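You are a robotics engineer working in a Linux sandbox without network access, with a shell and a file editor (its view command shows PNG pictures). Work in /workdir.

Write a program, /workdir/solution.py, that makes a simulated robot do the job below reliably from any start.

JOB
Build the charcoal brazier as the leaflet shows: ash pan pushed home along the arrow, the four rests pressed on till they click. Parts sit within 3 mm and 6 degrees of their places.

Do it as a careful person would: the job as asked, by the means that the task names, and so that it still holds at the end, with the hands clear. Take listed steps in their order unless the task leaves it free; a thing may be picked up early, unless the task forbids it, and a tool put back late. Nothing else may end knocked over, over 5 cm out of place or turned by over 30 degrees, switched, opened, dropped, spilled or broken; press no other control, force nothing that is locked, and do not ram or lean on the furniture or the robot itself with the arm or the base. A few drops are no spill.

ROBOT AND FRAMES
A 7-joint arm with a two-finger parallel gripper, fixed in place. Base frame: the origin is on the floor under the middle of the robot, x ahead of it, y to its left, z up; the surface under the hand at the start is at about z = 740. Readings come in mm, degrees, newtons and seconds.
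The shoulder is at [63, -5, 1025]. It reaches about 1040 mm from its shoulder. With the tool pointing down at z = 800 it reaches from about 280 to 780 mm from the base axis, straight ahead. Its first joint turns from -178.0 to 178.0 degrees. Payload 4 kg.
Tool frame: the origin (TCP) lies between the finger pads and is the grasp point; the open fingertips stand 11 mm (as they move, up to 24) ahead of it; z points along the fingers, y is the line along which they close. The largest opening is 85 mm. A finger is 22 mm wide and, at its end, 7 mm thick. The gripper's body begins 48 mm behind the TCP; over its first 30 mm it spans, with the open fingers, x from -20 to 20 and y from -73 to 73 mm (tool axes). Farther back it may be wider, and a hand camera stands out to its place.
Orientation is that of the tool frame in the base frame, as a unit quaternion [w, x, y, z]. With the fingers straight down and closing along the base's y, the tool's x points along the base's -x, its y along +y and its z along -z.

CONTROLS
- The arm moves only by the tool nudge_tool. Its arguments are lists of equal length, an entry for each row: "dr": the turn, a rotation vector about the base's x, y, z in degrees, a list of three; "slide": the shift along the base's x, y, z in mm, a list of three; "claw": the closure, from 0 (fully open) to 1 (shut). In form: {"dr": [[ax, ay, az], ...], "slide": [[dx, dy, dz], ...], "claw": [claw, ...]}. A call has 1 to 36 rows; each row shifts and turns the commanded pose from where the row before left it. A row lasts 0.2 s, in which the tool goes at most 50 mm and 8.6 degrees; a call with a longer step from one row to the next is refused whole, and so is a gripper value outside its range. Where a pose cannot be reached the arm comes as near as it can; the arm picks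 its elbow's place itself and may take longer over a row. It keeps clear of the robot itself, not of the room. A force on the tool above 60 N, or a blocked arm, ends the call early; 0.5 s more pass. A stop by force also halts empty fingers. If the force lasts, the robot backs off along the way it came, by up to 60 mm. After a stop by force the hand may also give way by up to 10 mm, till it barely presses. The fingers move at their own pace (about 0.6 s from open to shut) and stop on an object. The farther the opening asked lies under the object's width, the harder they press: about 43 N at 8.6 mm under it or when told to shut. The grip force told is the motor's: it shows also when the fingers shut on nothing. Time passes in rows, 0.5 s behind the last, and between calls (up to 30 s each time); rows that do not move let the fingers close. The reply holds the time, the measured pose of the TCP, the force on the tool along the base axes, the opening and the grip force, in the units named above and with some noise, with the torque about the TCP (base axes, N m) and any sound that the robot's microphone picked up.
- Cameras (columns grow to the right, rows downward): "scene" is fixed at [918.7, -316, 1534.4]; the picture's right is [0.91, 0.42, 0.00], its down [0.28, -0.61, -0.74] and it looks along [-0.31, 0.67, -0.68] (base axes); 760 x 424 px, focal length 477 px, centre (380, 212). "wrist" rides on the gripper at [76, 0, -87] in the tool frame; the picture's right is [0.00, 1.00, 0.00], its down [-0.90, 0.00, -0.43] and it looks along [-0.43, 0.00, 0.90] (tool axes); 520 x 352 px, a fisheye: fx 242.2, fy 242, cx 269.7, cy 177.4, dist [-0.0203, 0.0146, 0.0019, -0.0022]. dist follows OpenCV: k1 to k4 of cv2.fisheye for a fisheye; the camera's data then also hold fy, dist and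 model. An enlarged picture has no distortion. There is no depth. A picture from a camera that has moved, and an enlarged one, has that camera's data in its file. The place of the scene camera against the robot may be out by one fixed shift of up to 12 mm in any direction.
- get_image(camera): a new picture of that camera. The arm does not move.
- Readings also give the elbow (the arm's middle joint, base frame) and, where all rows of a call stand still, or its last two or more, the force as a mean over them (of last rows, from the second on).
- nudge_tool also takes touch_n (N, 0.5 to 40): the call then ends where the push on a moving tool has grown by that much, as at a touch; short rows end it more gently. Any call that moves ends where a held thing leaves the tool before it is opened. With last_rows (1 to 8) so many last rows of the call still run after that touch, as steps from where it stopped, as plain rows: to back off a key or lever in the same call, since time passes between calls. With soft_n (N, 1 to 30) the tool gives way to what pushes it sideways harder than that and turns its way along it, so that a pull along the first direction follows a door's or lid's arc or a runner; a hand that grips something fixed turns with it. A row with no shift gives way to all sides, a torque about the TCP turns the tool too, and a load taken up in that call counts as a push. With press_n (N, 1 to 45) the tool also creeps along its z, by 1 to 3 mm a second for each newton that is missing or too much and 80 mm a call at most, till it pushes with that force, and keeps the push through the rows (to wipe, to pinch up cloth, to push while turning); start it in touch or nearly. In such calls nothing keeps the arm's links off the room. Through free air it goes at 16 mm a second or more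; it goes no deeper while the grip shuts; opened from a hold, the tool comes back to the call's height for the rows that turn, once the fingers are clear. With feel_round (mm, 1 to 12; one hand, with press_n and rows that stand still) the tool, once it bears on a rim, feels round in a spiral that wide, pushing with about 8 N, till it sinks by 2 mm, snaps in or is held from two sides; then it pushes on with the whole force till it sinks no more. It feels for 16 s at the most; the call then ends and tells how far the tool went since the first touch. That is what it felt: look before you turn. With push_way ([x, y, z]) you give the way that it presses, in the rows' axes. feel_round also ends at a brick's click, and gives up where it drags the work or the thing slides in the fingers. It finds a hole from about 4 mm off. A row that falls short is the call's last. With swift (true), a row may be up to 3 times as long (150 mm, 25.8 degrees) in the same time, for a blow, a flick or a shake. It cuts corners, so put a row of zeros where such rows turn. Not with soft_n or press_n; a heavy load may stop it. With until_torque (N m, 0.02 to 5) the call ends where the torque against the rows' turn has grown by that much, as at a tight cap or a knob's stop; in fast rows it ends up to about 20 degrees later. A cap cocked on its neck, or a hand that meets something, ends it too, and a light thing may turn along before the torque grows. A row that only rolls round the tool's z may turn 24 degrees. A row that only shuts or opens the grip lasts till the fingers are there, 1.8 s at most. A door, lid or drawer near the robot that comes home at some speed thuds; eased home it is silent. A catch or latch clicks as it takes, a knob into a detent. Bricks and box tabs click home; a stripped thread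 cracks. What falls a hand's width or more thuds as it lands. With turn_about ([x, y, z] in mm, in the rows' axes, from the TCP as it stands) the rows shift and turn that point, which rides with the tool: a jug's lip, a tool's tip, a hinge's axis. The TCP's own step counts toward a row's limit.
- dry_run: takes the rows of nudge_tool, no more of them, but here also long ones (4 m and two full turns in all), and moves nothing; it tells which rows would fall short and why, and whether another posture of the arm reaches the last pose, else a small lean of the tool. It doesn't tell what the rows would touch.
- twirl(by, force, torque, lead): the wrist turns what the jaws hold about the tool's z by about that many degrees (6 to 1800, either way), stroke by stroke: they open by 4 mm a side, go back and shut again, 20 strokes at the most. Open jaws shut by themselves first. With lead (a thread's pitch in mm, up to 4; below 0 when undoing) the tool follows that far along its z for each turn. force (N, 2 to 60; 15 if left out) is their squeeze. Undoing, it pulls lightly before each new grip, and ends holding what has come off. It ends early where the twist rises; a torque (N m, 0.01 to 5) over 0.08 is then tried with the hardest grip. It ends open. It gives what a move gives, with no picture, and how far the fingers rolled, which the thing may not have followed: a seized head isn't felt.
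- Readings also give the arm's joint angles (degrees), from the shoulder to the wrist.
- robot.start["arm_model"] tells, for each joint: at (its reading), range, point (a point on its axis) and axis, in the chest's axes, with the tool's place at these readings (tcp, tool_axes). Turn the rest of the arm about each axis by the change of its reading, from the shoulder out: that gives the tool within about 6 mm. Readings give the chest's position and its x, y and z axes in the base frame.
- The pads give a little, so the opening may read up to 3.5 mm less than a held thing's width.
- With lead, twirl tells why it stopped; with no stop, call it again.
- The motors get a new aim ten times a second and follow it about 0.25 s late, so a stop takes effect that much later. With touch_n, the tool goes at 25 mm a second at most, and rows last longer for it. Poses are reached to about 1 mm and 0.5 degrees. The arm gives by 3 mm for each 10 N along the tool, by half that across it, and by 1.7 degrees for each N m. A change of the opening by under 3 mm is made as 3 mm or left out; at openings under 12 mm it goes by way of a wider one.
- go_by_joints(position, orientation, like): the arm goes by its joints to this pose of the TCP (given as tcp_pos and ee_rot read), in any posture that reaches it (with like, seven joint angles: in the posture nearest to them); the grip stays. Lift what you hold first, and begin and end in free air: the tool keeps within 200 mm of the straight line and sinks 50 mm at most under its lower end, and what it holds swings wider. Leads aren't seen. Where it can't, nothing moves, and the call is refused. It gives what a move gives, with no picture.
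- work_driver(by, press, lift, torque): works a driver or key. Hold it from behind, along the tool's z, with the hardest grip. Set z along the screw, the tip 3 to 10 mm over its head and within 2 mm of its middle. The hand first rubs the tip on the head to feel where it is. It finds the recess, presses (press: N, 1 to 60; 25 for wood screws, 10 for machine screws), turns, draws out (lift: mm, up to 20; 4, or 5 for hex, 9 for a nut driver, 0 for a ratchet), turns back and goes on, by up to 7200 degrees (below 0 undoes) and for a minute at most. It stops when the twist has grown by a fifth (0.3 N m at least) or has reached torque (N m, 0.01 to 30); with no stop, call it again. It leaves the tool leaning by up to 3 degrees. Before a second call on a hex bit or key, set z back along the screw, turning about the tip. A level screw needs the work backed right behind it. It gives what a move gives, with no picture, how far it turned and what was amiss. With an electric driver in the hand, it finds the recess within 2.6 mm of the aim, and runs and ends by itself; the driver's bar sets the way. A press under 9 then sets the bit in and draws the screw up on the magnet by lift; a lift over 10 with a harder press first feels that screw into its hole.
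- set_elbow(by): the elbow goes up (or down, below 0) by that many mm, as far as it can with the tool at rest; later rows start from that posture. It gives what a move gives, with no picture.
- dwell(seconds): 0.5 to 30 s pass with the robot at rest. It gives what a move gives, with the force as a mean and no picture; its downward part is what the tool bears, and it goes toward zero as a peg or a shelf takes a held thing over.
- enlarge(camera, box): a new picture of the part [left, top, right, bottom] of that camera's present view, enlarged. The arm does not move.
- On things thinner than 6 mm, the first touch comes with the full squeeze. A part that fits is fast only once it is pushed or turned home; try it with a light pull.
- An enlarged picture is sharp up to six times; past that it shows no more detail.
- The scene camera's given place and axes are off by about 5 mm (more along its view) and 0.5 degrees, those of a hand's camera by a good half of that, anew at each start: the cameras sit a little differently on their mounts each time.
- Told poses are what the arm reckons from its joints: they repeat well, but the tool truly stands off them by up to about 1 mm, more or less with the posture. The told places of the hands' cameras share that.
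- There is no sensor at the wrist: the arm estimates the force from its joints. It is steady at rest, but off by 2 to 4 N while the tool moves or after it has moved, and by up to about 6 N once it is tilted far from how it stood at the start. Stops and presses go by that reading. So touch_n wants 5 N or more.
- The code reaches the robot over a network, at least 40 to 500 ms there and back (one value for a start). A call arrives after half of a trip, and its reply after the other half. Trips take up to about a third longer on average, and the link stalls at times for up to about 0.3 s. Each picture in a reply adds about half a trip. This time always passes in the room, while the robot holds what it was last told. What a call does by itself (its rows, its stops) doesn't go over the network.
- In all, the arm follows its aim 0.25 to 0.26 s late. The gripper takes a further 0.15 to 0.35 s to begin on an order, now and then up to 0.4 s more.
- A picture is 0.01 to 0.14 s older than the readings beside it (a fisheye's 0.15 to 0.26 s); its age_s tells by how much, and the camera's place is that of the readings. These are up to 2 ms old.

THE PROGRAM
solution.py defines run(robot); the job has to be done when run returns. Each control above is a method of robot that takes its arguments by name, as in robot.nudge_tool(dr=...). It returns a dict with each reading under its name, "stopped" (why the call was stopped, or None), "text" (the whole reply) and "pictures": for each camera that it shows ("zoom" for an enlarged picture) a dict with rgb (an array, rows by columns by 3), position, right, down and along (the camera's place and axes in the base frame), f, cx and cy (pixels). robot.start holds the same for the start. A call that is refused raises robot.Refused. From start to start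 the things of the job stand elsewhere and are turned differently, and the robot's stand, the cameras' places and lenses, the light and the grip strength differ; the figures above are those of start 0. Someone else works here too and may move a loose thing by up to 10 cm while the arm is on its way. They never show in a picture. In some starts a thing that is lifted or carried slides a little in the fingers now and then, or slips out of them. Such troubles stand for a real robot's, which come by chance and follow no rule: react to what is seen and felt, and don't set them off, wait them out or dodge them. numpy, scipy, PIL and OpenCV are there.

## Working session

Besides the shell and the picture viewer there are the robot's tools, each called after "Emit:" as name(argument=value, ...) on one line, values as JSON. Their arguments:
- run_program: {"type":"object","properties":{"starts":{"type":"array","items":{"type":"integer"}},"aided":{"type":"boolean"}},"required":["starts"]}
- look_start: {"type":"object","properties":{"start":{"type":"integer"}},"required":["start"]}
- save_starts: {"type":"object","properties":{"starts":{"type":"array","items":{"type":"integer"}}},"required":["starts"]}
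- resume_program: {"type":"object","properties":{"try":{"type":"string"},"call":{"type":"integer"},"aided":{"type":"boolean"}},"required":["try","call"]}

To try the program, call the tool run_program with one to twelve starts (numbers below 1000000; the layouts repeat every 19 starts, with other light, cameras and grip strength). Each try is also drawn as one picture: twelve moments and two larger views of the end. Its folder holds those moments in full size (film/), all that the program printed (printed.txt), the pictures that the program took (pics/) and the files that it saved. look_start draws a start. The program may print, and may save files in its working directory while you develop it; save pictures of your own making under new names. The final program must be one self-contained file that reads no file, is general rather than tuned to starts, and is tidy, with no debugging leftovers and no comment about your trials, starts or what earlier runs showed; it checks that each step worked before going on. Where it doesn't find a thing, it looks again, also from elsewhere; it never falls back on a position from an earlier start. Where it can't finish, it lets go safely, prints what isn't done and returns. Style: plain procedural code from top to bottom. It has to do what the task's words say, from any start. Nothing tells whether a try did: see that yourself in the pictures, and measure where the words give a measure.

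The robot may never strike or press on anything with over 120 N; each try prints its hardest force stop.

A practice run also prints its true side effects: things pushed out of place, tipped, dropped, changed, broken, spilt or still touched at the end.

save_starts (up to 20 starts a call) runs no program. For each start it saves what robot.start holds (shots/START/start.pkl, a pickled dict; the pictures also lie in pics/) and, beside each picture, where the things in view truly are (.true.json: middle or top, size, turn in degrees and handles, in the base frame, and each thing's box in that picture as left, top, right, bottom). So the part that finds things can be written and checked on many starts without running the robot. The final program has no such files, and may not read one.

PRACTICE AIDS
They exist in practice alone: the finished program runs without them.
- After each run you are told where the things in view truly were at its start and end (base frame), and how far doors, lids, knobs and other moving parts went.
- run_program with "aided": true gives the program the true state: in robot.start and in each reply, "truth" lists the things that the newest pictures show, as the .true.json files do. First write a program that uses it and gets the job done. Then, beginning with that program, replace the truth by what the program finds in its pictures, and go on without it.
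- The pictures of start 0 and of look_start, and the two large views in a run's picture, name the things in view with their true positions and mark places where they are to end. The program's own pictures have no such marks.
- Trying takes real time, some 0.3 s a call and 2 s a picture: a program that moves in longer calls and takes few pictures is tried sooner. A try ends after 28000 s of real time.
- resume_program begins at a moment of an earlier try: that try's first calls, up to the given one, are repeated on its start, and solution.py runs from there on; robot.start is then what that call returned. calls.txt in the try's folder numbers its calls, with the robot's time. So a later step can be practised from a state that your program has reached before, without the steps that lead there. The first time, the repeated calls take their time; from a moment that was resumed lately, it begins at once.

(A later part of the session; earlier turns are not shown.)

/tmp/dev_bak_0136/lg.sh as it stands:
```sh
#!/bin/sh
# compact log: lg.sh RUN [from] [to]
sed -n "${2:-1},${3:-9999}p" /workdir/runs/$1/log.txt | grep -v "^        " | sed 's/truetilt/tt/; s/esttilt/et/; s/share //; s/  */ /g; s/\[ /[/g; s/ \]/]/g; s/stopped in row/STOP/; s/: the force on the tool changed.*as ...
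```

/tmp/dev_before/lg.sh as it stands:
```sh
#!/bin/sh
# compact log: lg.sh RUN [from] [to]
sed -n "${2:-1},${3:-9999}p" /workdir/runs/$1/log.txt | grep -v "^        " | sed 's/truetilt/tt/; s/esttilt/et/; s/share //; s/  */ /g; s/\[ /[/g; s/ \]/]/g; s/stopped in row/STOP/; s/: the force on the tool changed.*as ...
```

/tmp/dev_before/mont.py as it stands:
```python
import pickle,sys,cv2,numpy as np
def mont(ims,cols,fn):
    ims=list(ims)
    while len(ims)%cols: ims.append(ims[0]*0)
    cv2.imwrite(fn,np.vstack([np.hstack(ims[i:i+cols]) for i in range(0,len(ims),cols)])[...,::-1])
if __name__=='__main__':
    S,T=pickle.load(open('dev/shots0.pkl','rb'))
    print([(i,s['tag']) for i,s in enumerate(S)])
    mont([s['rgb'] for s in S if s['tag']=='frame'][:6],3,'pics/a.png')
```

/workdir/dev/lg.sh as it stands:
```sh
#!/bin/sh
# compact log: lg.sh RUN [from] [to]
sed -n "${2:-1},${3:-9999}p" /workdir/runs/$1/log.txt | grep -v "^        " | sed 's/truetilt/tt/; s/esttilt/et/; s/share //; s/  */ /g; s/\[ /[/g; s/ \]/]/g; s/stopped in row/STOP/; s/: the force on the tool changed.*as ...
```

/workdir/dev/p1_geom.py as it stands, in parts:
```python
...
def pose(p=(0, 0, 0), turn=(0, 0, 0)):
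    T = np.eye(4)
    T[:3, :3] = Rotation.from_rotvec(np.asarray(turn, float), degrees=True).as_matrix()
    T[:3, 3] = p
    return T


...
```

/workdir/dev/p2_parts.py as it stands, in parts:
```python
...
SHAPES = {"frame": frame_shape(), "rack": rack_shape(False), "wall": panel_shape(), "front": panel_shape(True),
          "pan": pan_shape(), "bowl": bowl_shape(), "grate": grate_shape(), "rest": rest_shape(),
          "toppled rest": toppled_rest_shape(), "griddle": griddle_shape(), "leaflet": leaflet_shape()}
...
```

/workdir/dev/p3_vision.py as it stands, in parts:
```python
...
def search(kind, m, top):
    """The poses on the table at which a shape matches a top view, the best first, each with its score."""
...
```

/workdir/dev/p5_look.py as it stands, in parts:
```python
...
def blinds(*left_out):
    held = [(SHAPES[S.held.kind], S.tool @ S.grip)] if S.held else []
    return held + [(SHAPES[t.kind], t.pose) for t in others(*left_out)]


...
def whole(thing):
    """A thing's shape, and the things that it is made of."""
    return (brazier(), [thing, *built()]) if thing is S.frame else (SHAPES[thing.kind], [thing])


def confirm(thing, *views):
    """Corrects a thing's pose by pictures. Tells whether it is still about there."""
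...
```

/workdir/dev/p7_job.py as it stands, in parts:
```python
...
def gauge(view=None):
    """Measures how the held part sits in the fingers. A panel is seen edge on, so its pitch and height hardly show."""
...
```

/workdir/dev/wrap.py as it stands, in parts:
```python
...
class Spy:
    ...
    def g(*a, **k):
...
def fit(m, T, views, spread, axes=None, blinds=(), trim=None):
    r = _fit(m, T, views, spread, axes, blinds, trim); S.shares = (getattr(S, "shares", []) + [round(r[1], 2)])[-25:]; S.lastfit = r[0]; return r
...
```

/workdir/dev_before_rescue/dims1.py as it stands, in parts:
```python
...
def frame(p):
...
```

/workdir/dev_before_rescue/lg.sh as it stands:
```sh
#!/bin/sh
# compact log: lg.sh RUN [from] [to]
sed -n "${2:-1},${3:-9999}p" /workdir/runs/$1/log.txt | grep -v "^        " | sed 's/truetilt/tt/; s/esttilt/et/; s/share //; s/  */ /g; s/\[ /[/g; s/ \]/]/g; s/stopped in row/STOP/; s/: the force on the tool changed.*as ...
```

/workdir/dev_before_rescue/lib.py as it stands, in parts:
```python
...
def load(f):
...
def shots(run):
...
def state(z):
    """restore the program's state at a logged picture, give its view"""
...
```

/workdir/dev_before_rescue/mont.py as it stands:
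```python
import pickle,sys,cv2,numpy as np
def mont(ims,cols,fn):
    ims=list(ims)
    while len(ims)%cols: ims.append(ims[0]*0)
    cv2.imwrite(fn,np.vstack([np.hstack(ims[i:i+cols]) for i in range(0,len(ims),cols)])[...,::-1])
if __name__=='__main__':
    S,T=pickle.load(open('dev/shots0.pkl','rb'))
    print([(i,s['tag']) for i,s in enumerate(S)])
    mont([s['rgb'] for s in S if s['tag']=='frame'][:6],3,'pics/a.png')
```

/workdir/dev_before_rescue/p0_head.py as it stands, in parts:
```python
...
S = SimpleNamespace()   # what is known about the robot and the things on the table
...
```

```bash
cd /workdir; for d in runs/044* runs/045*; do echo "== $(basename $d)"; dev/lg.sh $(basename $d) | awk '/install ======== griddle/{p=1} p' | tail -9 | grep -v "recover\|END\|line_up\|feel short" | cut -c1-165; done
```

```text
== 044_start69
 656 confirm frame True pic85 [0.66] err [-0. 2. -2.] yaw 0.2 tt 0 et 0.0
 659 gauge pic86 [0.8, 0.8] moved [-0.9 -0.6 -0.2 -1.2 -0. -0.3] err [-0.5 -0.6 -0.1] yaw -0.2 tt 1 et 0.3 TRUEoff [-0.4 0.4 -2.3]
 660 #444 rows 6 tcp [308.1 395.2 903.] F [-0.6 -1.3 2.8] gap 5.2 touch 13.0 
 669 confirm frame True pic87 [0.85] err [-0.4 -0.1 -2.] yaw 0.2 tt 0 et 0.0
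 669 sits True pic87 [0.86] off [-2.3 -0.5 0.3 -0.2 -0.6 -0.8] | err [1. 0.1 -0.1] yaw -0.6 tt 0 et 0.7
== 044_start70
 575 confirm frame True pic76 [0.58] err [0.6 0.9 -2.] yaw -0.1 tt 0 et 0.0
 578 gauge pic77 [0.83, 0.84] moved [-0.7 -0.5 0.5 0.7 0.1 0.1] err [-0. 0.6 -0.8] yaw 0.1 tt 0 et 0.4 TRUEoff [-0.7 -0.1 -1.5]
 580 #389 rows 6 tcp [565.6 0.5 904.2] F [-0.6 1.3 -0.6] gap 5.3 touch 13.0 
 588 confirm frame True pic78 [0.79] err [0.2 0.2 -2.] yaw 0.3 tt 0 et 0.0
 588 sits True pic78 [0.87] off [-1. -1.4 -0.1 -0.1 -0.4 -0.2] | err [-0.2 -0.4 -0.4] yaw 0.1 tt 0 et 0.4
== 044_start71
 742 confirm frame True pic93 [0.72] err [1.1 -0.5 -2.] yaw 0.2 tt 0 et 0.0
 746 gauge pic94 [0.79, 0.79] moved [-0.3 -0.1 0.6 0.9 0.1 0.1] err [0.5 -0.1 -0.8] yaw -0.6 tt 0 et 0.2 TRUEoff [0.1 -0.8 -1.8]
 748 #477 rows 6 tcp [511.9 320.2 903.8] F [0.4 2.2 1.7] gap 5.2 touch 13.0 
 756 confirm frame True pic95 [0.87] err [1.1 -0.1 -2.] yaw 0.0 tt 0 et 0.0
 756 sits True pic95 [0.86] off [-0.8 -0.3 -0.1 0. -0.4 1.] | err [2. 0.3 -0.5] yaw 0.0 tt 0 et 0.4
== 044_start72
 646 confirm frame True pic81 [0.7] err [0.1 0.2 -2.] yaw 0.5 tt 0 et 0.0
 649 gauge pic82 [0.81, 0.82] moved [-0.4 0.3 0.2 1. 0.1 0.2] err [-0.4 -0.4 -1.2] yaw 0.7 tt 0 et 0.4 TRUEoff [0.7 -0.2 -2.5]
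 650 #415 rows 6 tcp [475.7 404.9 904.1] F [2.2 0.2 1.5] gap 5.1 touch 13.0 
 658 confirm frame True pic83 [0.87] err [0.2 0.5 -2.] yaw 0.7 tt 0 et 0.0
 658 sits True pic83 [0.9] off [0.1 1. 0.1 0. 0.5 -0.] | err [0.2 0.4 -0.2] yaw 0.7 tt 0 et 0.5
== 044_start73
 854 confirm frame True pic93 [0.65] err [-0.1 1.7 -2.] yaw 0.2 tt 0 et 0.0
 860 gauge pic94 [0.81, 0.82] moved [-0.9 0.3 0.4 -0.5 -0.1 -0.1] err [1. -0.3 0.1] yaw 0.3 tt 0 et 0.1 TRUEoff [-0.9 -0.6 -0.3]
 862 #473 rows 6 tcp [442.7 444. 905.9] F [-0.4 -1. 4.1] gap 5.2 touch 13.0 
 872 confirm frame True pic95 [0.76] err [0.6 0.3 -2.] yaw 0.1 tt 0 et 0.0
 872 sits True pic95 [0.87] off [1.3 -0.9 0.1 -0.1 -0.2 0.3] | err [0.7 -0.4 -0.3] yaw 0.3 tt 0 et 0.3
== 044_start74
 622 confirm frame True pic83 [0.63] err [-0. -0.5 -2.] yaw 0.5 tt 0 et 0.0
 625 gauge pic84 [0.79, 0.76] moved [-0.5 0. -0.5 0.8 -0.3 0.] err [-1. 0.6 -0.6] yaw 0.6 tt 0 et 0.3 TRUEoff [0.4 -0.9 -2.4]
 626 #435 rows 6 tcp [445.9 350.4 903.5] F [-2.3 -0.9 2.4] gap 5.1 touch 13.0 
 634 confirm frame True pic85 [0.78] err [-0.3 -0.6 -2.] yaw 0.4 tt 0 et 0.0
 634 sits True pic85 [0.78] off [1.8 -1. 0.1 -0.1 0.3 0.4] | err [-0.2 0.1 -0.3] yaw 0.8 tt 0 et 0.3
== 044_start75
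 662 confirm frame True pic76 [0.72] err [0.3 0. -2.] yaw 0.2 tt 0 et 0.0
 666 gauge pic77 [0.84, 0.84] moved [-1.6 -0.5 0.4 -1. 0.3 -0.3] err [-0.4 0.6 0.1] yaw -0.4 tt 0 et 0.2 TRUEoff [-0.6 0.2 -1.1]
 666 #379 rows 6 tcp [542.9 52.8 903.7] F [-1.8 0.4 2.] gap 5.2 touch 13.0 
 677 confirm frame True pic78 [0.81] err [-0.5 0.5 -2.] yaw 0.3 tt 0 et 0.0
 677 sits True pic78 [0.87] off [-0.2 -0.5 0.1 0.1 -0.2 0.2] | err [0. 0.3 -0.2] yaw -0.5 tt 0 et 0.3
== 044_start76
 619 confirm frame True pic80 [0.55] err [-0.8 0.8 -2.] yaw -0.3 tt 0 et 0.0
 623 gauge pic81 [0.74, 0.75] moved [0.8 0.2 0. 0.7 -0.4 -0.7] err [-0.5 0.8 -0.6] yaw 0.5 tt 0 et 0.4 TRUEoff [0.3 0.7 -1.5]
 624 #402 rows 6 tcp [586. 280.5 905.6] F [1.1 -2. 2.7] gap 5.5 touch 13.0 
 634 confirm frame True pic82 [0.89] err [-0.4 0. -2.] yaw -0.1 tt 0 et 0.0
 634 sits True pic82 [0.89] off [0.7 0.5 0. 0.3 0.2 -0.4] | err [0.4 0.8 -0.3] yaw 0.5 tt 0 et 0.4
== 045_start77
 798 confirm frame True pic82 [0.65] err [-0.3 0.2 -2.] yaw -0.6 tt 0 et 0.0
 803 gauge pic83 [0.69, 0.69] moved [0. 0. 0.7 -0.6 -0.3 0.] err [-0.2 0.7 -0.7] yaw -0.2 tt 1 et 0.5 TRUEoff [-0.6 0.1 -1.1]
 805 #431 rows 6 tcp [378.8 464.4 905.9] F [0.8 0.9 4.1] gap 5.6 touch 13.0 
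 816 confirm frame True pic84 [0.67] err [-0.6 0.3 -2.] yaw -0.6 tt 0 et 0.0
 816 sits True pic84 [0.85] off [-0.7 -0.1 0.6 -0.4 0.2 0.8] | err [0. 0.5 -0.8] yaw 0.2 tt 0 et 0.5
== 045_start78
 515 confirm frame True pic72 [0.69] err [0.3 0.9 -2.] yaw -0.4 tt 0 et 0.0
 518 gauge pic73 [0.85, 0.82] moved [-0.5 -0.2 0. 0.8 0.1 0.1] err [0.3 -0. -0.2] yaw -0.2 tt 0 et 0.3 TRUEoff [-0.5 -0. -1.5]
 519 #362 rows 6 tcp [483.4 267. 903.8] F [-2.1 -0.8 1.1] gap 5.2 touch 13.0 
 528 confirm frame True pic74 [0.84] err [0.1 -0.2 -2.] yaw -0.2 tt 0 et 0.0
 528 sits True pic74 [0.89] off [0.2 0.2 -0.1 -0.1 0.2 0.1] | err [0.3 0.1 -0.4] yaw -0.0 tt 0 et 0.3
== 045_start79
 651 confirm frame True pic84 [0.7] err [0.3 0.3 -2.] yaw -0.3 tt 0 et 0.0
 654 gauge pic85 [0.73, 0.73] moved [-0.3 0. 0.8 -1. -0. -0.1] err [0.6 -1.6 0.1] yaw -0.7 tt 0 et 0.4 TRUEoff [1.2 -1. -1.]
 655 #439 rows 7 tcp [396. 472.9 904.1] F [-0.4 -0.2 2.3] gap 5.3 touch 13.0 
 663 confirm frame True pic86 [0.88] err [1.1 -0.9 -2.] yaw -0.3 tt 0 et 0.0
 663 sits True pic86 [0.81] off [-1.3 1. -0.1 0.2 0.2 -0.4] | err [0.3 -1.6 -0.4] yaw -0.8 tt 0 et 0.3
== 045_start80
 668 confirm frame True pic83 [0.57] err [-1. 0.9 -2.] yaw 0.5 tt 0 et 0.0
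 671 gauge pic84 [0.73, 0.71] moved [0.3 -0.2 -0.7 0.6 0.2 -0.1] err [0.4 0.8 -0.7] yaw -0.3 tt 0 et 0.3 TRUEoff [1. 0.1 -2.2]
 671 #430 rows 6 tcp [495.7 337.2 904.4] F [0.9 -0.5 -1.9] gap 5.2 touch 13.0 
 681 confirm frame True pic85 [0.68] err [-0.6 0.3 -2.] yaw 0.4 tt 0 et 0.0
 681 sits True pic85 [0.82] off [0.4 -0.4 0.7 -0.3 0.1 0.2] | err [-0.2 1.2 -0.7] yaw 0.6 tt 0 et 0.3
== 045_start81
 714 confirm frame True pic86 [0.73] err [-1.4 1.3 -2.] yaw -0.1 tt 0 et 0.0
 718 gauge pic87 [0.84, 0.83] moved [0.2 0. 0.7 0.9 0. 0.2] err [-0.5 0.7 -0.6] yaw 0.2 tt 0 et 0.3 TRUEoff [1.3 0.3 -1.4]
 718 #435 rows 6 tcp [616.5 -156.2 903.8] F [-0.5 1.8 2.9] gap 5.2 touch 13.0 
 729 confirm frame True pic88 [0.72] err [-0.4 1.2 -2.] yaw -0.1 tt 0 et 0.0
 729 sits True pic88 [0.84] off [0. 1.1 0.3 -0.3 0.2 0.5] | err [-0.5 1.6 -1.] yaw 0.4 tt 0 et 0.4
== 045_start82
 680 confirm frame True pic79 [0.71] err [0.4 -0.3 -2.] yaw -0.7 tt 0 et 0.0
 683 gauge pic80 [0.75, 0.81] moved [-1.3 -0.2 0.6 -0.9 0.4 0.1] err [-0.3 -1.1 -0.] yaw -0.4 tt 0 et 0.1 TRUEoff [-0.2 -0.1 -1.1]
 683 #419 rows 6 tcp [449.4 424.7 904.] F [-0.8 0.1 0.4] gap 5.2 touch 13.0 
 692 confirm frame True pic81 [0.8] err [-0.3 0.1 -2.] yaw -0.8 tt 0 et 0.0
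 692 sits True pic81 [0.89] off [-1.2 -1.1 0.3 -0.1 0. 0.1] | err [0.2 -0.3 -0.1] yaw -0.7 tt 0 et 0.1
== 045_start83
 613 confirm frame True pic75 [0.75] err [-0. -0.5 -2.] yaw 0.0 tt 0 et 0.0
 617 gauge pic76 [0.79, 0.79] moved [-1. 0.2 0.1 -0.5 0. -0.4] err [0.6 -0.2 0.1] yaw 0.3 tt 0 et 0.2 TRUEoff [-0.5 -0.2 -0.8]
 617 #381 rows 6 tcp [409.4 220.8 905.6] F [1.7 -2.2 0.] gap 5.6 touch 13.0 
 627 confirm frame True pic77 [0.72] err [0.3 -0.7 -2.] yaw -0.0 tt 0 et 0.0
 627 sits True pic77 [0.82] off [0.7 0.3 0.2 -0. -0.6 0.6] | err [0.8 -0.5 -0.1] yaw 0.6 tt 0 et 0.6
== 045_start84
 567 confirm frame True pic78 [0.76] err [0.9 -0.5 -2.] yaw -0.0 tt 0 et 0.0
 570 gauge pic79 [0.87, 0.86] moved [0.2 -0.2 0.8 -1. 0.4 0.1] err [0.3 -1.3 -0.7] yaw 0.3 tt 1 et 0.3 TRUEoff [0.9 -1. -1.6]
 570 #399 rows 6 tcp [494.1 377.6 904.] F [-0.6 3.2 2.7] gap 5.2 touch 13.0 
 579 confirm frame True pic80 [0.86] err [0.7 -1. -2.] yaw 0.1 tt 0 et 0.0
 579 sits True pic80 [0.91] off [-0.4 -2. 0.2 -0.1 -0.4 -0.2] | err [1.3 -1.8 -0.2] yaw -0.1 tt 0 et 0.5
```

```bash
cd /workdir; cat dev/strip.py; python dev/strip.py 059_start120 "[87,88,89,90]"
```

```text
import sys,pickle,cv2,numpy as np,glob
Z=pickle.load(open(glob.glob('/workdir/runs/%s*/shots.pkl'%sys.argv[1])[0],'rb')); idx=eval(sys.argv[2]) if len(sys.argv)>2 else range(len(Z)); K=int(sys.argv[3]) if len(sys.argv)>3 else 400
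ims=[]
for i in idx:
    im=cv2.imdecode(Z[i]['rgb'],1)[...,::-1]; s=K/max(im.shape[:2]); im=cv2.resize(im,None,fx=s,fy=s,interpolation=cv2.INTER_AREA); o=np.zeros((K,K,3),np.uint8); o[:im.shape[0],:im.shape[1]]=im[:K,:K]; cv2.putText(o,str(i),(3,18),0,.6,(0,0,255),2); ims.append(o)
n=min(len(ims),1600//K); ims+=[ims[0]*0]*(-len(ims)%n); cv2.imwrite('/tmp/m.png',np.vstack([np.hstack(ims[k:k+n]) for k in range(0,len(ims),n)]))
```

View /tmp/m.png

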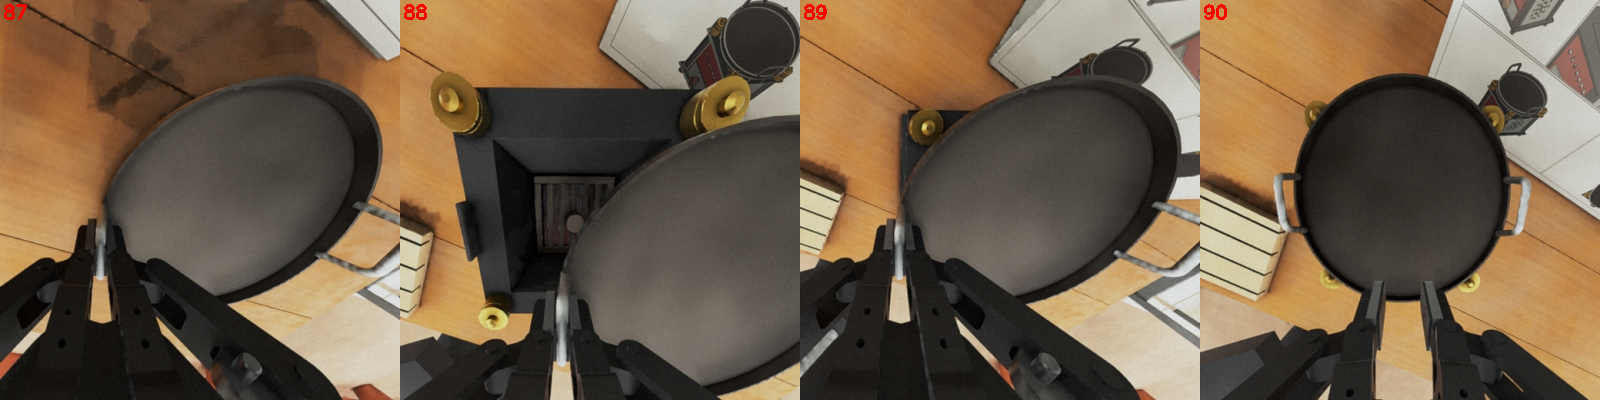

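```bash
cd /workdir; cat > dev/t_off.py <<'E'
import pickle,glob,numpy as np,sys
np.set_printoptions(precision=1,suppress=True,linewidth=200)
for d in sorted(sum([glob.glob('/workdir/runs/%s_*'%r) for r in sys.argv[1:]],[])):
    Z=pickle.load(open(d+'/shots.pkl','rb')); last={}
    for z in Z:
        for t in z['truth']: last.setdefault(t['name'].split()[-1],{})[t['name']]=t
    t=Z[-1]['truth']; f=[a for a in t if a['name'].endswith('frame')]
    if not f: print(d,'no frame'); continue
    f=f[0]; c,s=np.cos(np.radians(f['yaw'])),np.sin(np.radians(f['yaw'])); R=np.array([[c,s,0],[-s,c,0],[0,0,1]])
    print(d[-11:],' '.join('%s%s'%(a['name'].split()[-1][:4],R@np.subtract(a['centre'],f['centre'])) for a in t if a['name'].split()[-1] in('griddle','rest','bowl','pan','grate')))
print(Z[-1]['truth'][0])
E
python dev/t_off.py 044 045
```

```text
044_start69 pan[ -0.9 -26.9 -28. ] bowl[ 0.7  0.7 33. ] grat[ 1.4 -0.  17. ] grid[ 1.5  1.4 91. ] rest[-74.8 -75.2  65. ] rest[ 75.2 -74.8  65. ] rest[-75.9  74.1  65. ] rest[74.1 75.9 65. ]
044_start70 pan[ -0.1 -26.6 -28. ] bowl[-0.6  1.3 33. ] grat[-1.9  0.7 17. ] grid[ 0.7  1.9 91. ] rest[ 75.2 -74.2  65. ] rest[-74.8  75.1  65. ] rest[-74.2 -75.2  65. ] rest[74.5 76.1 65. ]
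044_start71 pan[  1.1 -27.1 -28. ] bowl[ 0.  1. 33.] grat[ 0.  0. 17.] grid[ 0.  0. 91.] rest[74.6 74.4 65. ] rest[-74.7 -75.4  65. ] rest[ 75.4 -74.7  65. ] rest[-75.4  74.7  65. ]
044_start72 pan[ -0.6 -26.  -28. ] bowl[ 0.  0. 33.] grat[ 0.4  0.9 17. ] grid[-0.4 -0.9 91. ] rest[-75.4  74.1  65. ] rest[ 75.4 -74.1  65. ] rest[-74.1 -75.4  65. ] rest[74.1 75.4 65. ]
044_start73 pan[  0.6 -26.6 -28. ] bowl[-0.7  1.9 33. ] grat[ 0.2  2.2 17. ] grid[-1.7  1.5 91. ] rest[-74.2 -74.5  65. ] rest[75.1 74.9 65. ] rest[-74.9  75.1  65. ] rest[ 74.9 -75.1  65. ]
044_start74 pan[ -0.4 -27.2 -28. ] bowl[ 1.6 -1.6 33. ] grat[ 1.6 -1.6 17. ] grid[ 1.6 -1.6 91. ] rest[ 75.5 -75.   65. ] rest[-75.  -75.5  65. ] rest[74.7 74.6 65. ] rest[-74.6  74.7  65. ]
044_start75 pan[  1. -27. -28.] bowl[ 0.  0. 33.] grat[ 0.  0. 17.] grid[ 0.  0. 91.] rest[ 75. -75.  65.] rest[-76.  74.  65.] rest[-75. -76.  65.] rest[74. 75. 65.]
044_start76 pan[ -1.5 -27.2 -28. ] bowl[ 0.2 -1.  33. ] grat[-0.7 -1.2 17. ] grid[ 0.2 -1.  91. ] rest[-75.  -75.4  65. ] rest[ 74.7 -76.2  65. ] rest[-74.4  75.2  65. ] rest[75.2 74.4 65. ]
045_start77 pan[  0.7 -26.  -28. ] bowl[ 0.  0. 33.] grat[-0.9  0.4 17. ] grid[ 0.  0. 92.] rest[75.8 74.8 66. ] rest[ 73.9 -75.5  65. ] rest[-75.5 -73.9  65. ] rest[-74.8  75.8  65. ]
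045_start78 pan[ -0.1 -26.9 -28. ] bowl[ 0.4  0.9 33. ] grat[ 1.3  0.6 17. ] grid[ 0.  0. 91.] rest[74.4 74.6 65. ] rest[ 74.2 -75.3  65. ] rest[-75.1  75.7  65. ] rest[-75.7 -75.1  65. ]
045_start79 pan[  0.6 -26.6 -28. ] bowl[-0.4  0.9 33. ] grat[-0.4  0.9 17. ] grid[-0.7  1.9 91. ] rest[75.1 74.9 65. ] rest[-74.9  75.1  65. ] rest[ 75.8 -74.8  65. ] rest[-74.2 -74.5  65. ]
045_start80 pan[ -1.1 -26.1 -28. ] bowl[-1.   0.2 33. ] grat[-1.   0.2 17. ] grid[-0.2 -1.  92. ] rest[74.7 75.2 65. ] rest[ 75.2 -74.7  66. ] rest[-74.7 -75.2  65. ] rest[-75.2  74.7  65. ]
045_start81 pan[ -1.3 -26.5 -28. ] bowl[-0.7 -1.2 33. ] grat[-0.7 -1.2 17. ] grid[ 0.3 -1.  92. ] rest[ 74.3 -75.6  65. ] rest[-75.6 -74.3  65. ] rest[-75.3  75.3  66. ] rest[74.6 74.  65. ]
045_start82 pan[ -0.4 -26.6 -28. ] bowl[ 0.  0. 33.] grat[ 0.  0. 17.] grid[ 0.6  1.3 91. ] rest[-75.8 -74.7  65. ] rest[ 74.7 -75.8  65. ] rest[-74.7  75.8  65. ] rest[74.8 74.4 65. ]
045_start83 pan[  0.2 -26.2 -28. ] bowl[ 0.  0. 33.] grat[ 0.7  0.7 17. ] grid[ 0.7  0.7 91. ] rest[-75.2 -74.8  65. ] rest[-74.8  75.2  65. ] rest[ 74.8 -75.2  65. ] rest[74.5 75.5 65. ]
045_start84 pan[  0.8 -26.4 -28. ] bowl[-0.6  0.8 33. ] grat[-0.6  0.8 17. ] grid[-0.5  2.2 91. ] rest[-76.   74.8  65. ] rest[74.  75.4 65. ] rest[-74.8 -76.   65. ] rest[ 75.4 -74.   65. ]
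{'name': 'brazier frame', 'centre': [568.0, 317.0, 803.0], 'size': [180.0, 180.0, 126.0], 'yaw': -39.0, 'tilt': 0, 'foot_top_z': [740.0, 866.0]}
```

```bash
cd /workdir; export OMP_NUM_THREADS=1; cat > dev/t_grid.py <<'E'
exec(open('/workdir/dev/lib.py').read())
import re
rows=[]
for d in sorted(sum([glob.glob('/workdir/runs/%s_*'%r) for r in ('044','045','052','054','059')],[])):
    Z=pickle.load(open(d+'/shots.pkl','rb'))
    if Z[-2]['held']!='griddle': continue
    v=state(Z[-1]); g=[t for t in S.things if t.kind=='griddle'][0]; g.state='astray'
    F0=S.frame.pose.copy(); G0=g.pose.copy(); confirm(S.frame,v); T,sh=fit(SHAPES['griddle'],g.pose,[v],(2,2,1.5,1,1,2),blinds=blinds(g))
    off=(T-S.frame.pose)[:2,3]; Ffin=S.frame.pose.copy()
    v=state(Z[-2]); S.taken=S.grip.copy(); F=S.frame.pose.copy()
    gauge(v)
    out=[]
    for spread in ((1.5,1.5,0,0,0,0.2),(1,1,0,0,0,0),(1.5,1.5,1,0,0,0.3)):
        m,mem=whole(S.frame); T,sh=fit(m,F,[v],spread,blinds=blinds(*mem)); out.append(off+(T-F)[:2,3])
    R=S.tool[:2,:2].T
    rows.append([R@o for o in [off,*out]]+[R@(off+(Ffin-F)[:2,3])])
    print(d[-11:],'share %.2f'%sh,*rows[-1])
rows=np.array(rows); print('mean',rows.mean(0).ravel()); print('rms',np.sqrt((rows**2).sum(2).mean(0)),'max',np.linalg.norm(rows,axis=2).max(0))
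E
python dev/t_grid.py
```

```text
044_start69 share 0.84 [0.53 2.34] [-0.37  0.53] [-0.63  0.35] [-0.24  0.6 ] [-0.57  0.55]
044_start70 share 0.80 [1.37 1.01] [1.5  0.79] [1.52 0.78] [1.46 0.88] [0.71 1.55]
044_start71 share 0.80 [0.3  0.79] [0.58 0.6 ] [0.6  0.56] [0.54 0.69] [0.76 0.8 ]
044_start72 share 0.85 [-0.96 -0.13] [-0.98 -0.29] [-0.91 -0.35] [-1.02 -0.25] [-0.74 -0.34]
044_start73 share 0.80 [ 0.87 -1.32] [ 0.21 -0.36] [ 0.39 -0.25] [ 0.14 -0.41] [-0.13 -0.13]
044_start74 share 0.73 [ 1.01 -1.8 ] [ 0.34 -1.94] [ 0.41 -1.95] [ 0.28 -1.88] [ 0.98 -1.53]
044_start75 share 0.86 [0.46 0.21] [ 0.09 -0.1 ] [-0.02 -0.19] [ 0.16 -0.09] [-0.31 -0.29]
044_start76 share 0.84 [-0.47 -0.64] [ 0.36 -0.43] [ 0.46 -0.56] [ 0.31 -0.34] [ 0.06 -0.  ]
045_start77 share 0.90 [0.08 0.74] [0.26 0.8 ] [0.24 0.79] [0.33 0.85] [0.35 0.47]
045_start78 share 0.87 [-0.16 -0.23] [0.04 0.18] [0.19 0.02] [-0.1   0.23] [0.71 0.35]
045_start79 share 0.79 [ 1.04 -1.26] [ 0.21 -0.33] [ 0.3  -0.33] [ 0.12 -0.48] [ 0.2  -0.06]
045_start80 share 0.70 [ 0.34 -0.37] [ 1.   -0.93] [ 0.99 -1.  ] [ 0.95 -0.86] [ 0.99 -0.69]
045_start81 share 0.86 [-1.08 -0.03] [-0.19 -0.32] [-0.23 -0.3 ] [-0.18 -0.31] [-0.16 -0.15]
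045_start82 share 0.85 [1.08 1.23] [0.32 0.8 ] [0.34 0.82] [0.32 0.79] [1.22 0.49]
045_start83 share 0.73 [-0.25 -0.75] [-0.07 -0.54] [-0.04 -0.51] [-0.12 -0.62] [-0.16 -0.33]
045_start84 share 0.80 [2.03 0.39] [1.03 0.24] [1.09 0.26] [1.03 0.21] [1.52 0.52]
52_start104 share 0.83 [1.21 0.97] [1.29 0.61] [1.32 0.6 ] [1.35 0.65] [0.75 1.06]
52_start105 share 0.72 [ 0.89 -1.31] [-0.62 -0.71] [-0.78 -0.48] [-0.43 -0.95] [-0.36 -0.36]
52_start106 share 0.85 [0.13 0.98] [0.37 0.03] [0.39 0.09] [ 0.28 -0.03] [1.24 1.02]
52_start107 share 0.80 [-1.21  0.69] [-0.34 -0.03] [-0.1   0.16] [-0.44 -0.07] [ 0.04 -0.36]
052_start91 share 0.81 [-1.22 -0.39] [-0.3  -0.87] [-0.36 -0.84] [-0.28 -0.89] [-0.04 -0.79]
052_start93 share 0.69 [-0.44 -0.2 ] [ 0.38 -1.15] [ 0.38 -1.14] [ 0.36 -1.15] [-0.01 -0.61]
052_start95 share 0.88 [ 1.21 -1.81] [ 0.42 -2.26] [ 0.45 -2.24] [ 0.5  -2.26] [ 0.28 -2.08]
54_start108 share 0.72 [0.96 0.56] [1.26 0.88] [1.28 0.85] [1.15 0.85] [ 1.13 -0.11]
54_start109 share 0.64 [-0.09  1.05] [0.46 0.89] [0.56 0.79] [0.34 1.03] [-0.28  1.98]
54_start110 share 0.68 [-0.44 -0.85] [ 0.94 -1.79] [ 0.81 -1.71] [ 1.02 -1.87] [ 0.65 -0.48]
54_start111 share 0.80 [-0.05 -0.2 ] [-1.16  0.04] [-1.02  0.15] [-1.29 -0.05] [-0.86  0.16]
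54_start112 share 0.82 [0.87 1.71] [0.03 0.54] [0.06 0.6 ] [0.11 0.54] [0.53 0.62]
54_start113 share 0.75 [ 1.01 -1.31] [ 0.89 -0.33] [ 0.57 -0.62] [ 1.05 -0.22] [ 0.08 -0.83]
54_start115 share 0.82 [-1.12 -0.36] [-0.13 -0.14] [-0.15 -0.15] [-0.12 -0.13] [-0.69 -0.87]
59_start116 share 0.69 [1.71 0.23] [ 1.02 -0.25] [ 0.93 -0.12] [ 1.1 -0.3] [1.27 0.21]
59_start117 share 0.84 [-0.46  1.68] [0.33 0.25] [0.56 0.45] [0.17 0.19] [0.85 0.15]
59_start118 share 0.70 [0.34 1.58] [-0.01  1.66] [-0.01  1.65] [0.17 1.56] [-0.53  0.96]
59_start119 share 0.88 [ 1.41 -0.61] [ 1.34 -1.09] [ 1.43 -1.19] [ 1.25 -1.  ] [ 0.57 -0.06]
59_start120 share 0.80 [ 2.64 -0.4 ] [ 1.81 -0.09] [1.99 0.01] [ 1.83 -0.24] [2.32 0.65]
59_start121 share 0.72 [ 0.53 -1.45] [ 1.13 -0.93] [ 1.05 -1.  ] [ 1.13 -0.93] [ 0.79 -1.84]
59_start122 share 0.83 [-0.33 -1.43] [-0.33 -1.37] [-0.26 -1.31] [-0.36 -1.43] [-0.57 -1.62]
59_start123 share 0.71 [2.   0.21] [2.91 0.09] [ 3.2  -0.11] [2.73 0.32] [1.59 0.58]
mean [ 0.41 -0.01  0.42 -0.19  0.45 -0.19  0.41 -0.19  0.37 -0.04]
rms [1.47 1.24 1.26 1.24 1.2 ] max [2.67 2.91 3.2  2.75 2.41]
```

```bash
cd /workdir; cat > dev/t_sits.py <<'E'
import re,glob,sys,numpy as np
np.set_printoptions(precision=2,suppress=True,linewidth=200)
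D={}
for d in sorted(sum([glob.glob('/workdir/runs/%s_*'%r) for r in sys.argv[1:]],[])):
    k=None
    for l in open(d+'/log.txt'):
        if 'install ====' in l: k=l.split()[3]
        m=re.search(r'sits (\w+) .*off \[([^]]*)\]',l)
        if m: D.setdefault(k,[]).append([float(x) for x in m.group(2).split()]+[m.group(1)=='True'])
for k,v in D.items():
    v=np.array(v); d=np.linalg.norm(v[:,:3],axis=1)
    print(k,len(v),'mean',v[:,:3].mean(0),'sd',v[:,:3].std(0),'top',np.sort(d)[-5:],'ang',np.sort(np.linalg.norm(v[:,3:6],axis=1))[-3:],'false',int((v[:,6]==0).sum()))
E
python dev/t_sits.py 059; echo; python dev/t_sits.py 044 045 052 054 059
```

```text
wall 24 mean [-0.14  0.29  1.5 ] sd [0.38 0.57 0.8 ] top [2.37 2.44 2.48 2.56 3.54] ang [0.67 0.76 0.81] false 0
front 8 mean [-0.07  0.49  0.95] sd [0.29 0.45 0.46] top [1.32 1.41 1.46 1.49 1.57] ang [0.55 0.57 1.02] false 0
pan 8 mean [ 0.4   0.12 -1.21] sd [0.92 0.32 0.6 ] top [1.39 1.63 2.07 2.18 2.36] ang [1.6  1.66 1.91] false 0
bowl 8 mean [ 0.31 -0.07 -0.51] sd [0.57 0.85 0.43] top [1.22 1.35 1.42 1.49 1.69] ang [0.17 0.24 0.3 ] false 0
grate 8 mean [ 0.3  -0.12  0.51] sd [0.55 0.32 0.73] top [0.7  1.12 1.49 1.56 1.81] ang [0.36 0.37 0.73] false 0
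griddle 8 mean [ 0.89 -0.51 -0.01] sd [0.68 1.33 0.31] top [1.66 1.76 1.82 2.01 2.68] ang [0.64 0.71 0.84] false 0

wall 119 mean [-0.07  0.02  1.54] sd [0.37 0.36 0.52] top [2.48 2.51 2.55 2.56 3.54] ang [0.67 0.76 0.81] false 0
front 39 mean [0.01 0.18 1.33] sd [0.28 0.59 0.49] top [1.9  2.3  2.34 2.52 3.23] ang [0.57 1.02 1.33] false 0
pan 39 mean [ 0.07  0.18 -1.03] sd [0.89 0.28 0.62] top [2.18 2.2  2.24 2.36 2.58] ang [1.8  1.91 1.91] false 0
bowl 39 mean [ 0.15  0.04 -0.4 ] sd [0.69 0.72 0.32] top [1.49 1.5  1.64 1.66 1.69] ang [0.37 0.42 0.5 ] false 0
grate 45 mean [0.14 0.11 0.89] sd [0.64 0.5  0.81] top [2.18 2.19 2.27 2.33 2.44] ang [0.6  0.73 0.73] false 6
griddle 38 mean [ 0.16 -0.27  0.07] sd [1.03 1.01 0.27] top [2.05 2.06 2.23 2.37 2.68] ang [1.02 1.08 1.74] false 0
```

```bash
cd /workdir; python dev/strip.py 059_start119 "[78,79,80,81]"; cp /tmp/m.png /tmp/a.png; python dev/strip.py 059_start121 "[41,43]"; cp /tmp/m.png /tmp/b.png;  python dev/strip.py 059_start122 "[42,43]"; python - <<'E'
import cv2,numpy as np
a,b,c=[cv2.imread('/tmp/%s.png'%k) for k in 'abm']; cv2.imwrite('/tmp/m.png',np.vstack([a,np.hstack([b,c])]))
E
```

```text
(no output)
```

View /tmp/m.png

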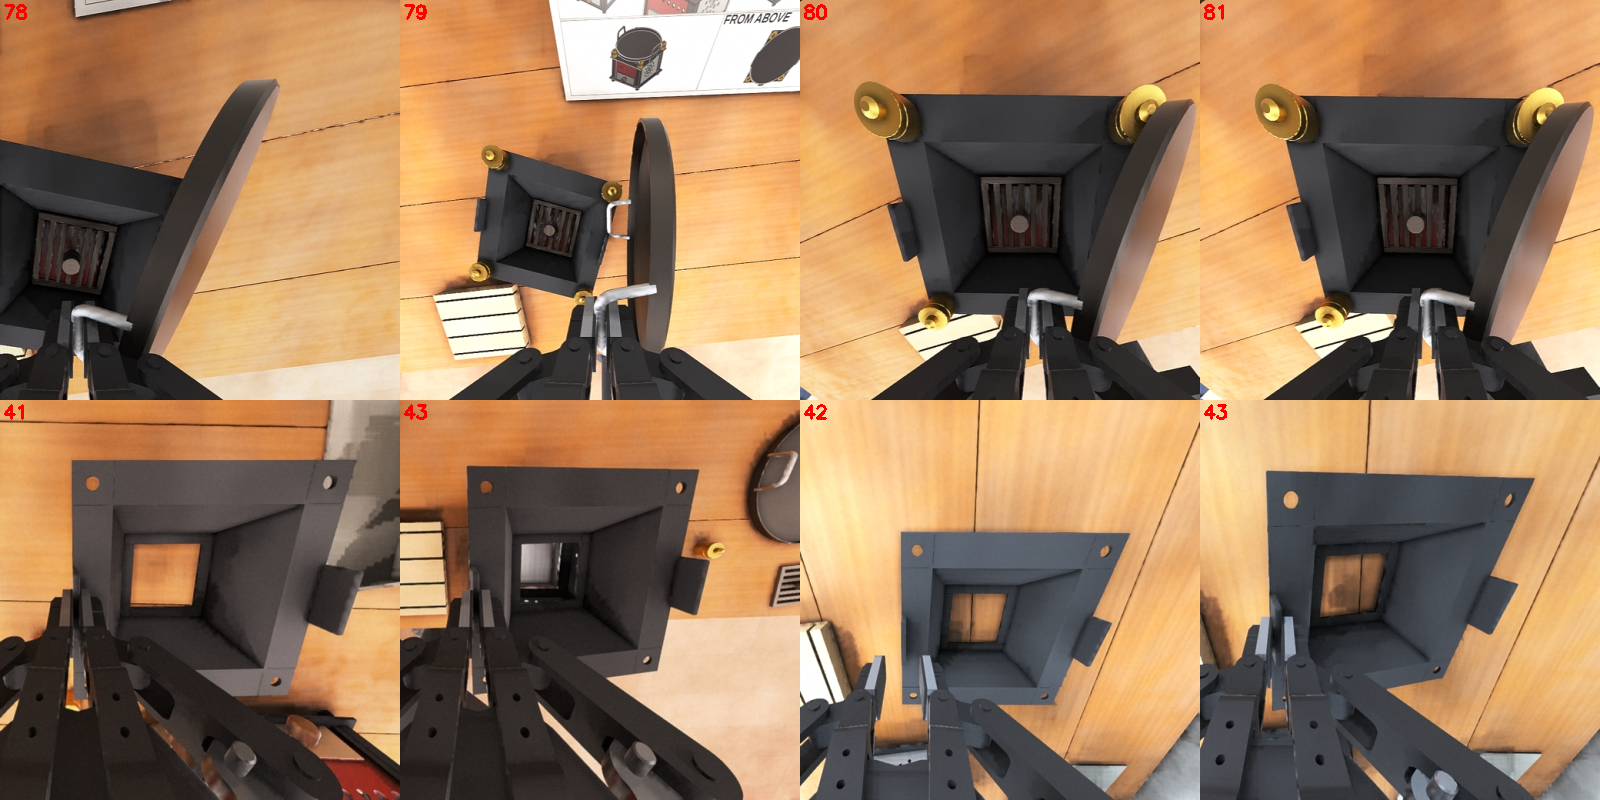

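```bash
cd /workdir; dev/lg.sh 059_start119 | awk '/install ======== griddle/{p=1} p' | cut -c1-170; grep -n "^ *3[89][0-9]\|^ *40[0-9]\|^ *41[01]" runs/059_start119/calls.txt | cut -c1-200 | head -40; ls runs/059_start119/film
```

```text
 642 install ======== griddle #373
 647 confirm griddle True pic75 [0.74] -
 655 spot griddle True pic76 [0.8, 0.8] -
 656 #384 rows 9 tcp [554. -385.3 769.4] F [0.3 0.2 2.6] gap 24.4 touch 13.0 
 659 feel short 0.1
 661 grasp griddle True gap 5.2 lean 0 j1-az 15 j2.. [61 35 65 -36 63 -20] F 32
 664 gauge pic77 [0.81, 0.81] moved [0.1 -0.1 -0.3 0.6 0.2 0.3] - 
 664 line_up #388
 672 confirm frame False pic78 [0.05] -
 672 spot frame False pic78 [0.09] -
 672 seek #393
 679 spot frame True pic79 [0.3, 0.22, 0.14] -
 684 confirm frame False pic80 [0.43] -
 684 spot frame True pic80 [0.45, 0.45] -
 688 confirm frame False pic81 [0.42] -
 688 spot frame True pic81 [0.43, 0.44] -
 693 confirm frame False pic82 [0.42] -
 693 spot frame True pic82 [0.44, 0.44] -
 693 !! line_up #406 the frame can't be made out
 693 recover #406
 693 set_down #406
 700 #409 rows 8 tcp [554.5 -385.1 776.1] F [-0.8 1.3 0.3] gap 5.6 touch 13.0 STOP 8 touch much a 
 703 feel short 10.2
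 708 install ======== griddle #412
 711 confirm griddle True pic83 [0.72] -
 718 spot griddle True pic84 [0.72, 0.75] -
 720 #422 rows 9 tcp [553.7 -383.1 770.8] F [-0.2 0.1 2.2] gap 24.0 touch 13.0 
 724 feel short 1.3
 725 grasp griddle True gap 5.2 lean 0 j1-az 15 j2.. [61 35 66 -36 63 -20] F 32
 727 gauge pic85 [0.8, 0.83] moved [-0.3 0. 0. 0.4 0.3 0.3] - 
 727 line_up #426
 735 confirm frame False pic86 [0.45] -
 735 spot frame False pic86 [0.31, 0.3] -
 735 seek #430
 740 spot frame True pic87 [0.52, 0.52] -
 745 confirm frame True pic88 [0.47] -
 748 gauge pic89 [0.82, 0.82] moved [-0.3 -0.1 0.8 0.6 0.5 0.3] - 
 750 #441 rows 6 tcp [614.2 4.4 904.3] F [-1.4 0.5 4.9] gap 5.2 touch 13.0 
 752 feel short 3.3
 759 confirm frame True pic90 [0.87] -
 759 sits True pic90 [0.91] off [0.6 -1.4 0.1 0. 0.4 -0.5] | -
 759 recover #446
 759 END
380:380 653.3 s nudge_tool
381:381 654.6 s dwell
382:382 655.0 s enlarge
383:383 656.5 s nudge_tool
384:384 659.2 s nudge_tool
385:385 660.6 s nudge_tool
386:386 662.3 s nudge_tool
387:387 663.5 s dwell
388:388 663.8 s enlarge
389:389 666.5 s nudge_tool
390:390 669.9 s nudge_tool
391:391 671.0 s nudge_tool
392:392 672.2 s dwell
393:393 672.5 s enlarge
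394:394 675.7 s nudge_tool
395:395 677.4 s nudge_tool
396:396 678.7 s dwell
397:397 678.9 s enlarge
398:398 683.2 s nudge_tool
399:399 684.5 s dwell
400:400 684.7 s enlarge
401:401 687.3 s nudge_tool
402:402 688.5 s dwell
403:403 688.8 s enlarge
404:404 691.5 s nudge_tool
405:405 692.8 s dwell
406:406 693.0 s enlarge
407:407 697.9 s nudge_tool
408:408 700.3 s nudge_tool
409:409 702.7 s nudge_tool
410:410 704.1 s nudge_tool
411:411 706.0 s nudge_tool
00_0s.png
01_27s.png
02_91s.png
03_118s.png
04_148s.png
05_191s.png
06_257s.png
07_319s.png
08_398s.png
09_492s.png
10_642s.png
11_760s.png
```

```bash
cd /workdir; python dev/strip.py 059_start119 "[74,75,76,77,78,79,82,83]"
```

```text
(no output)
```

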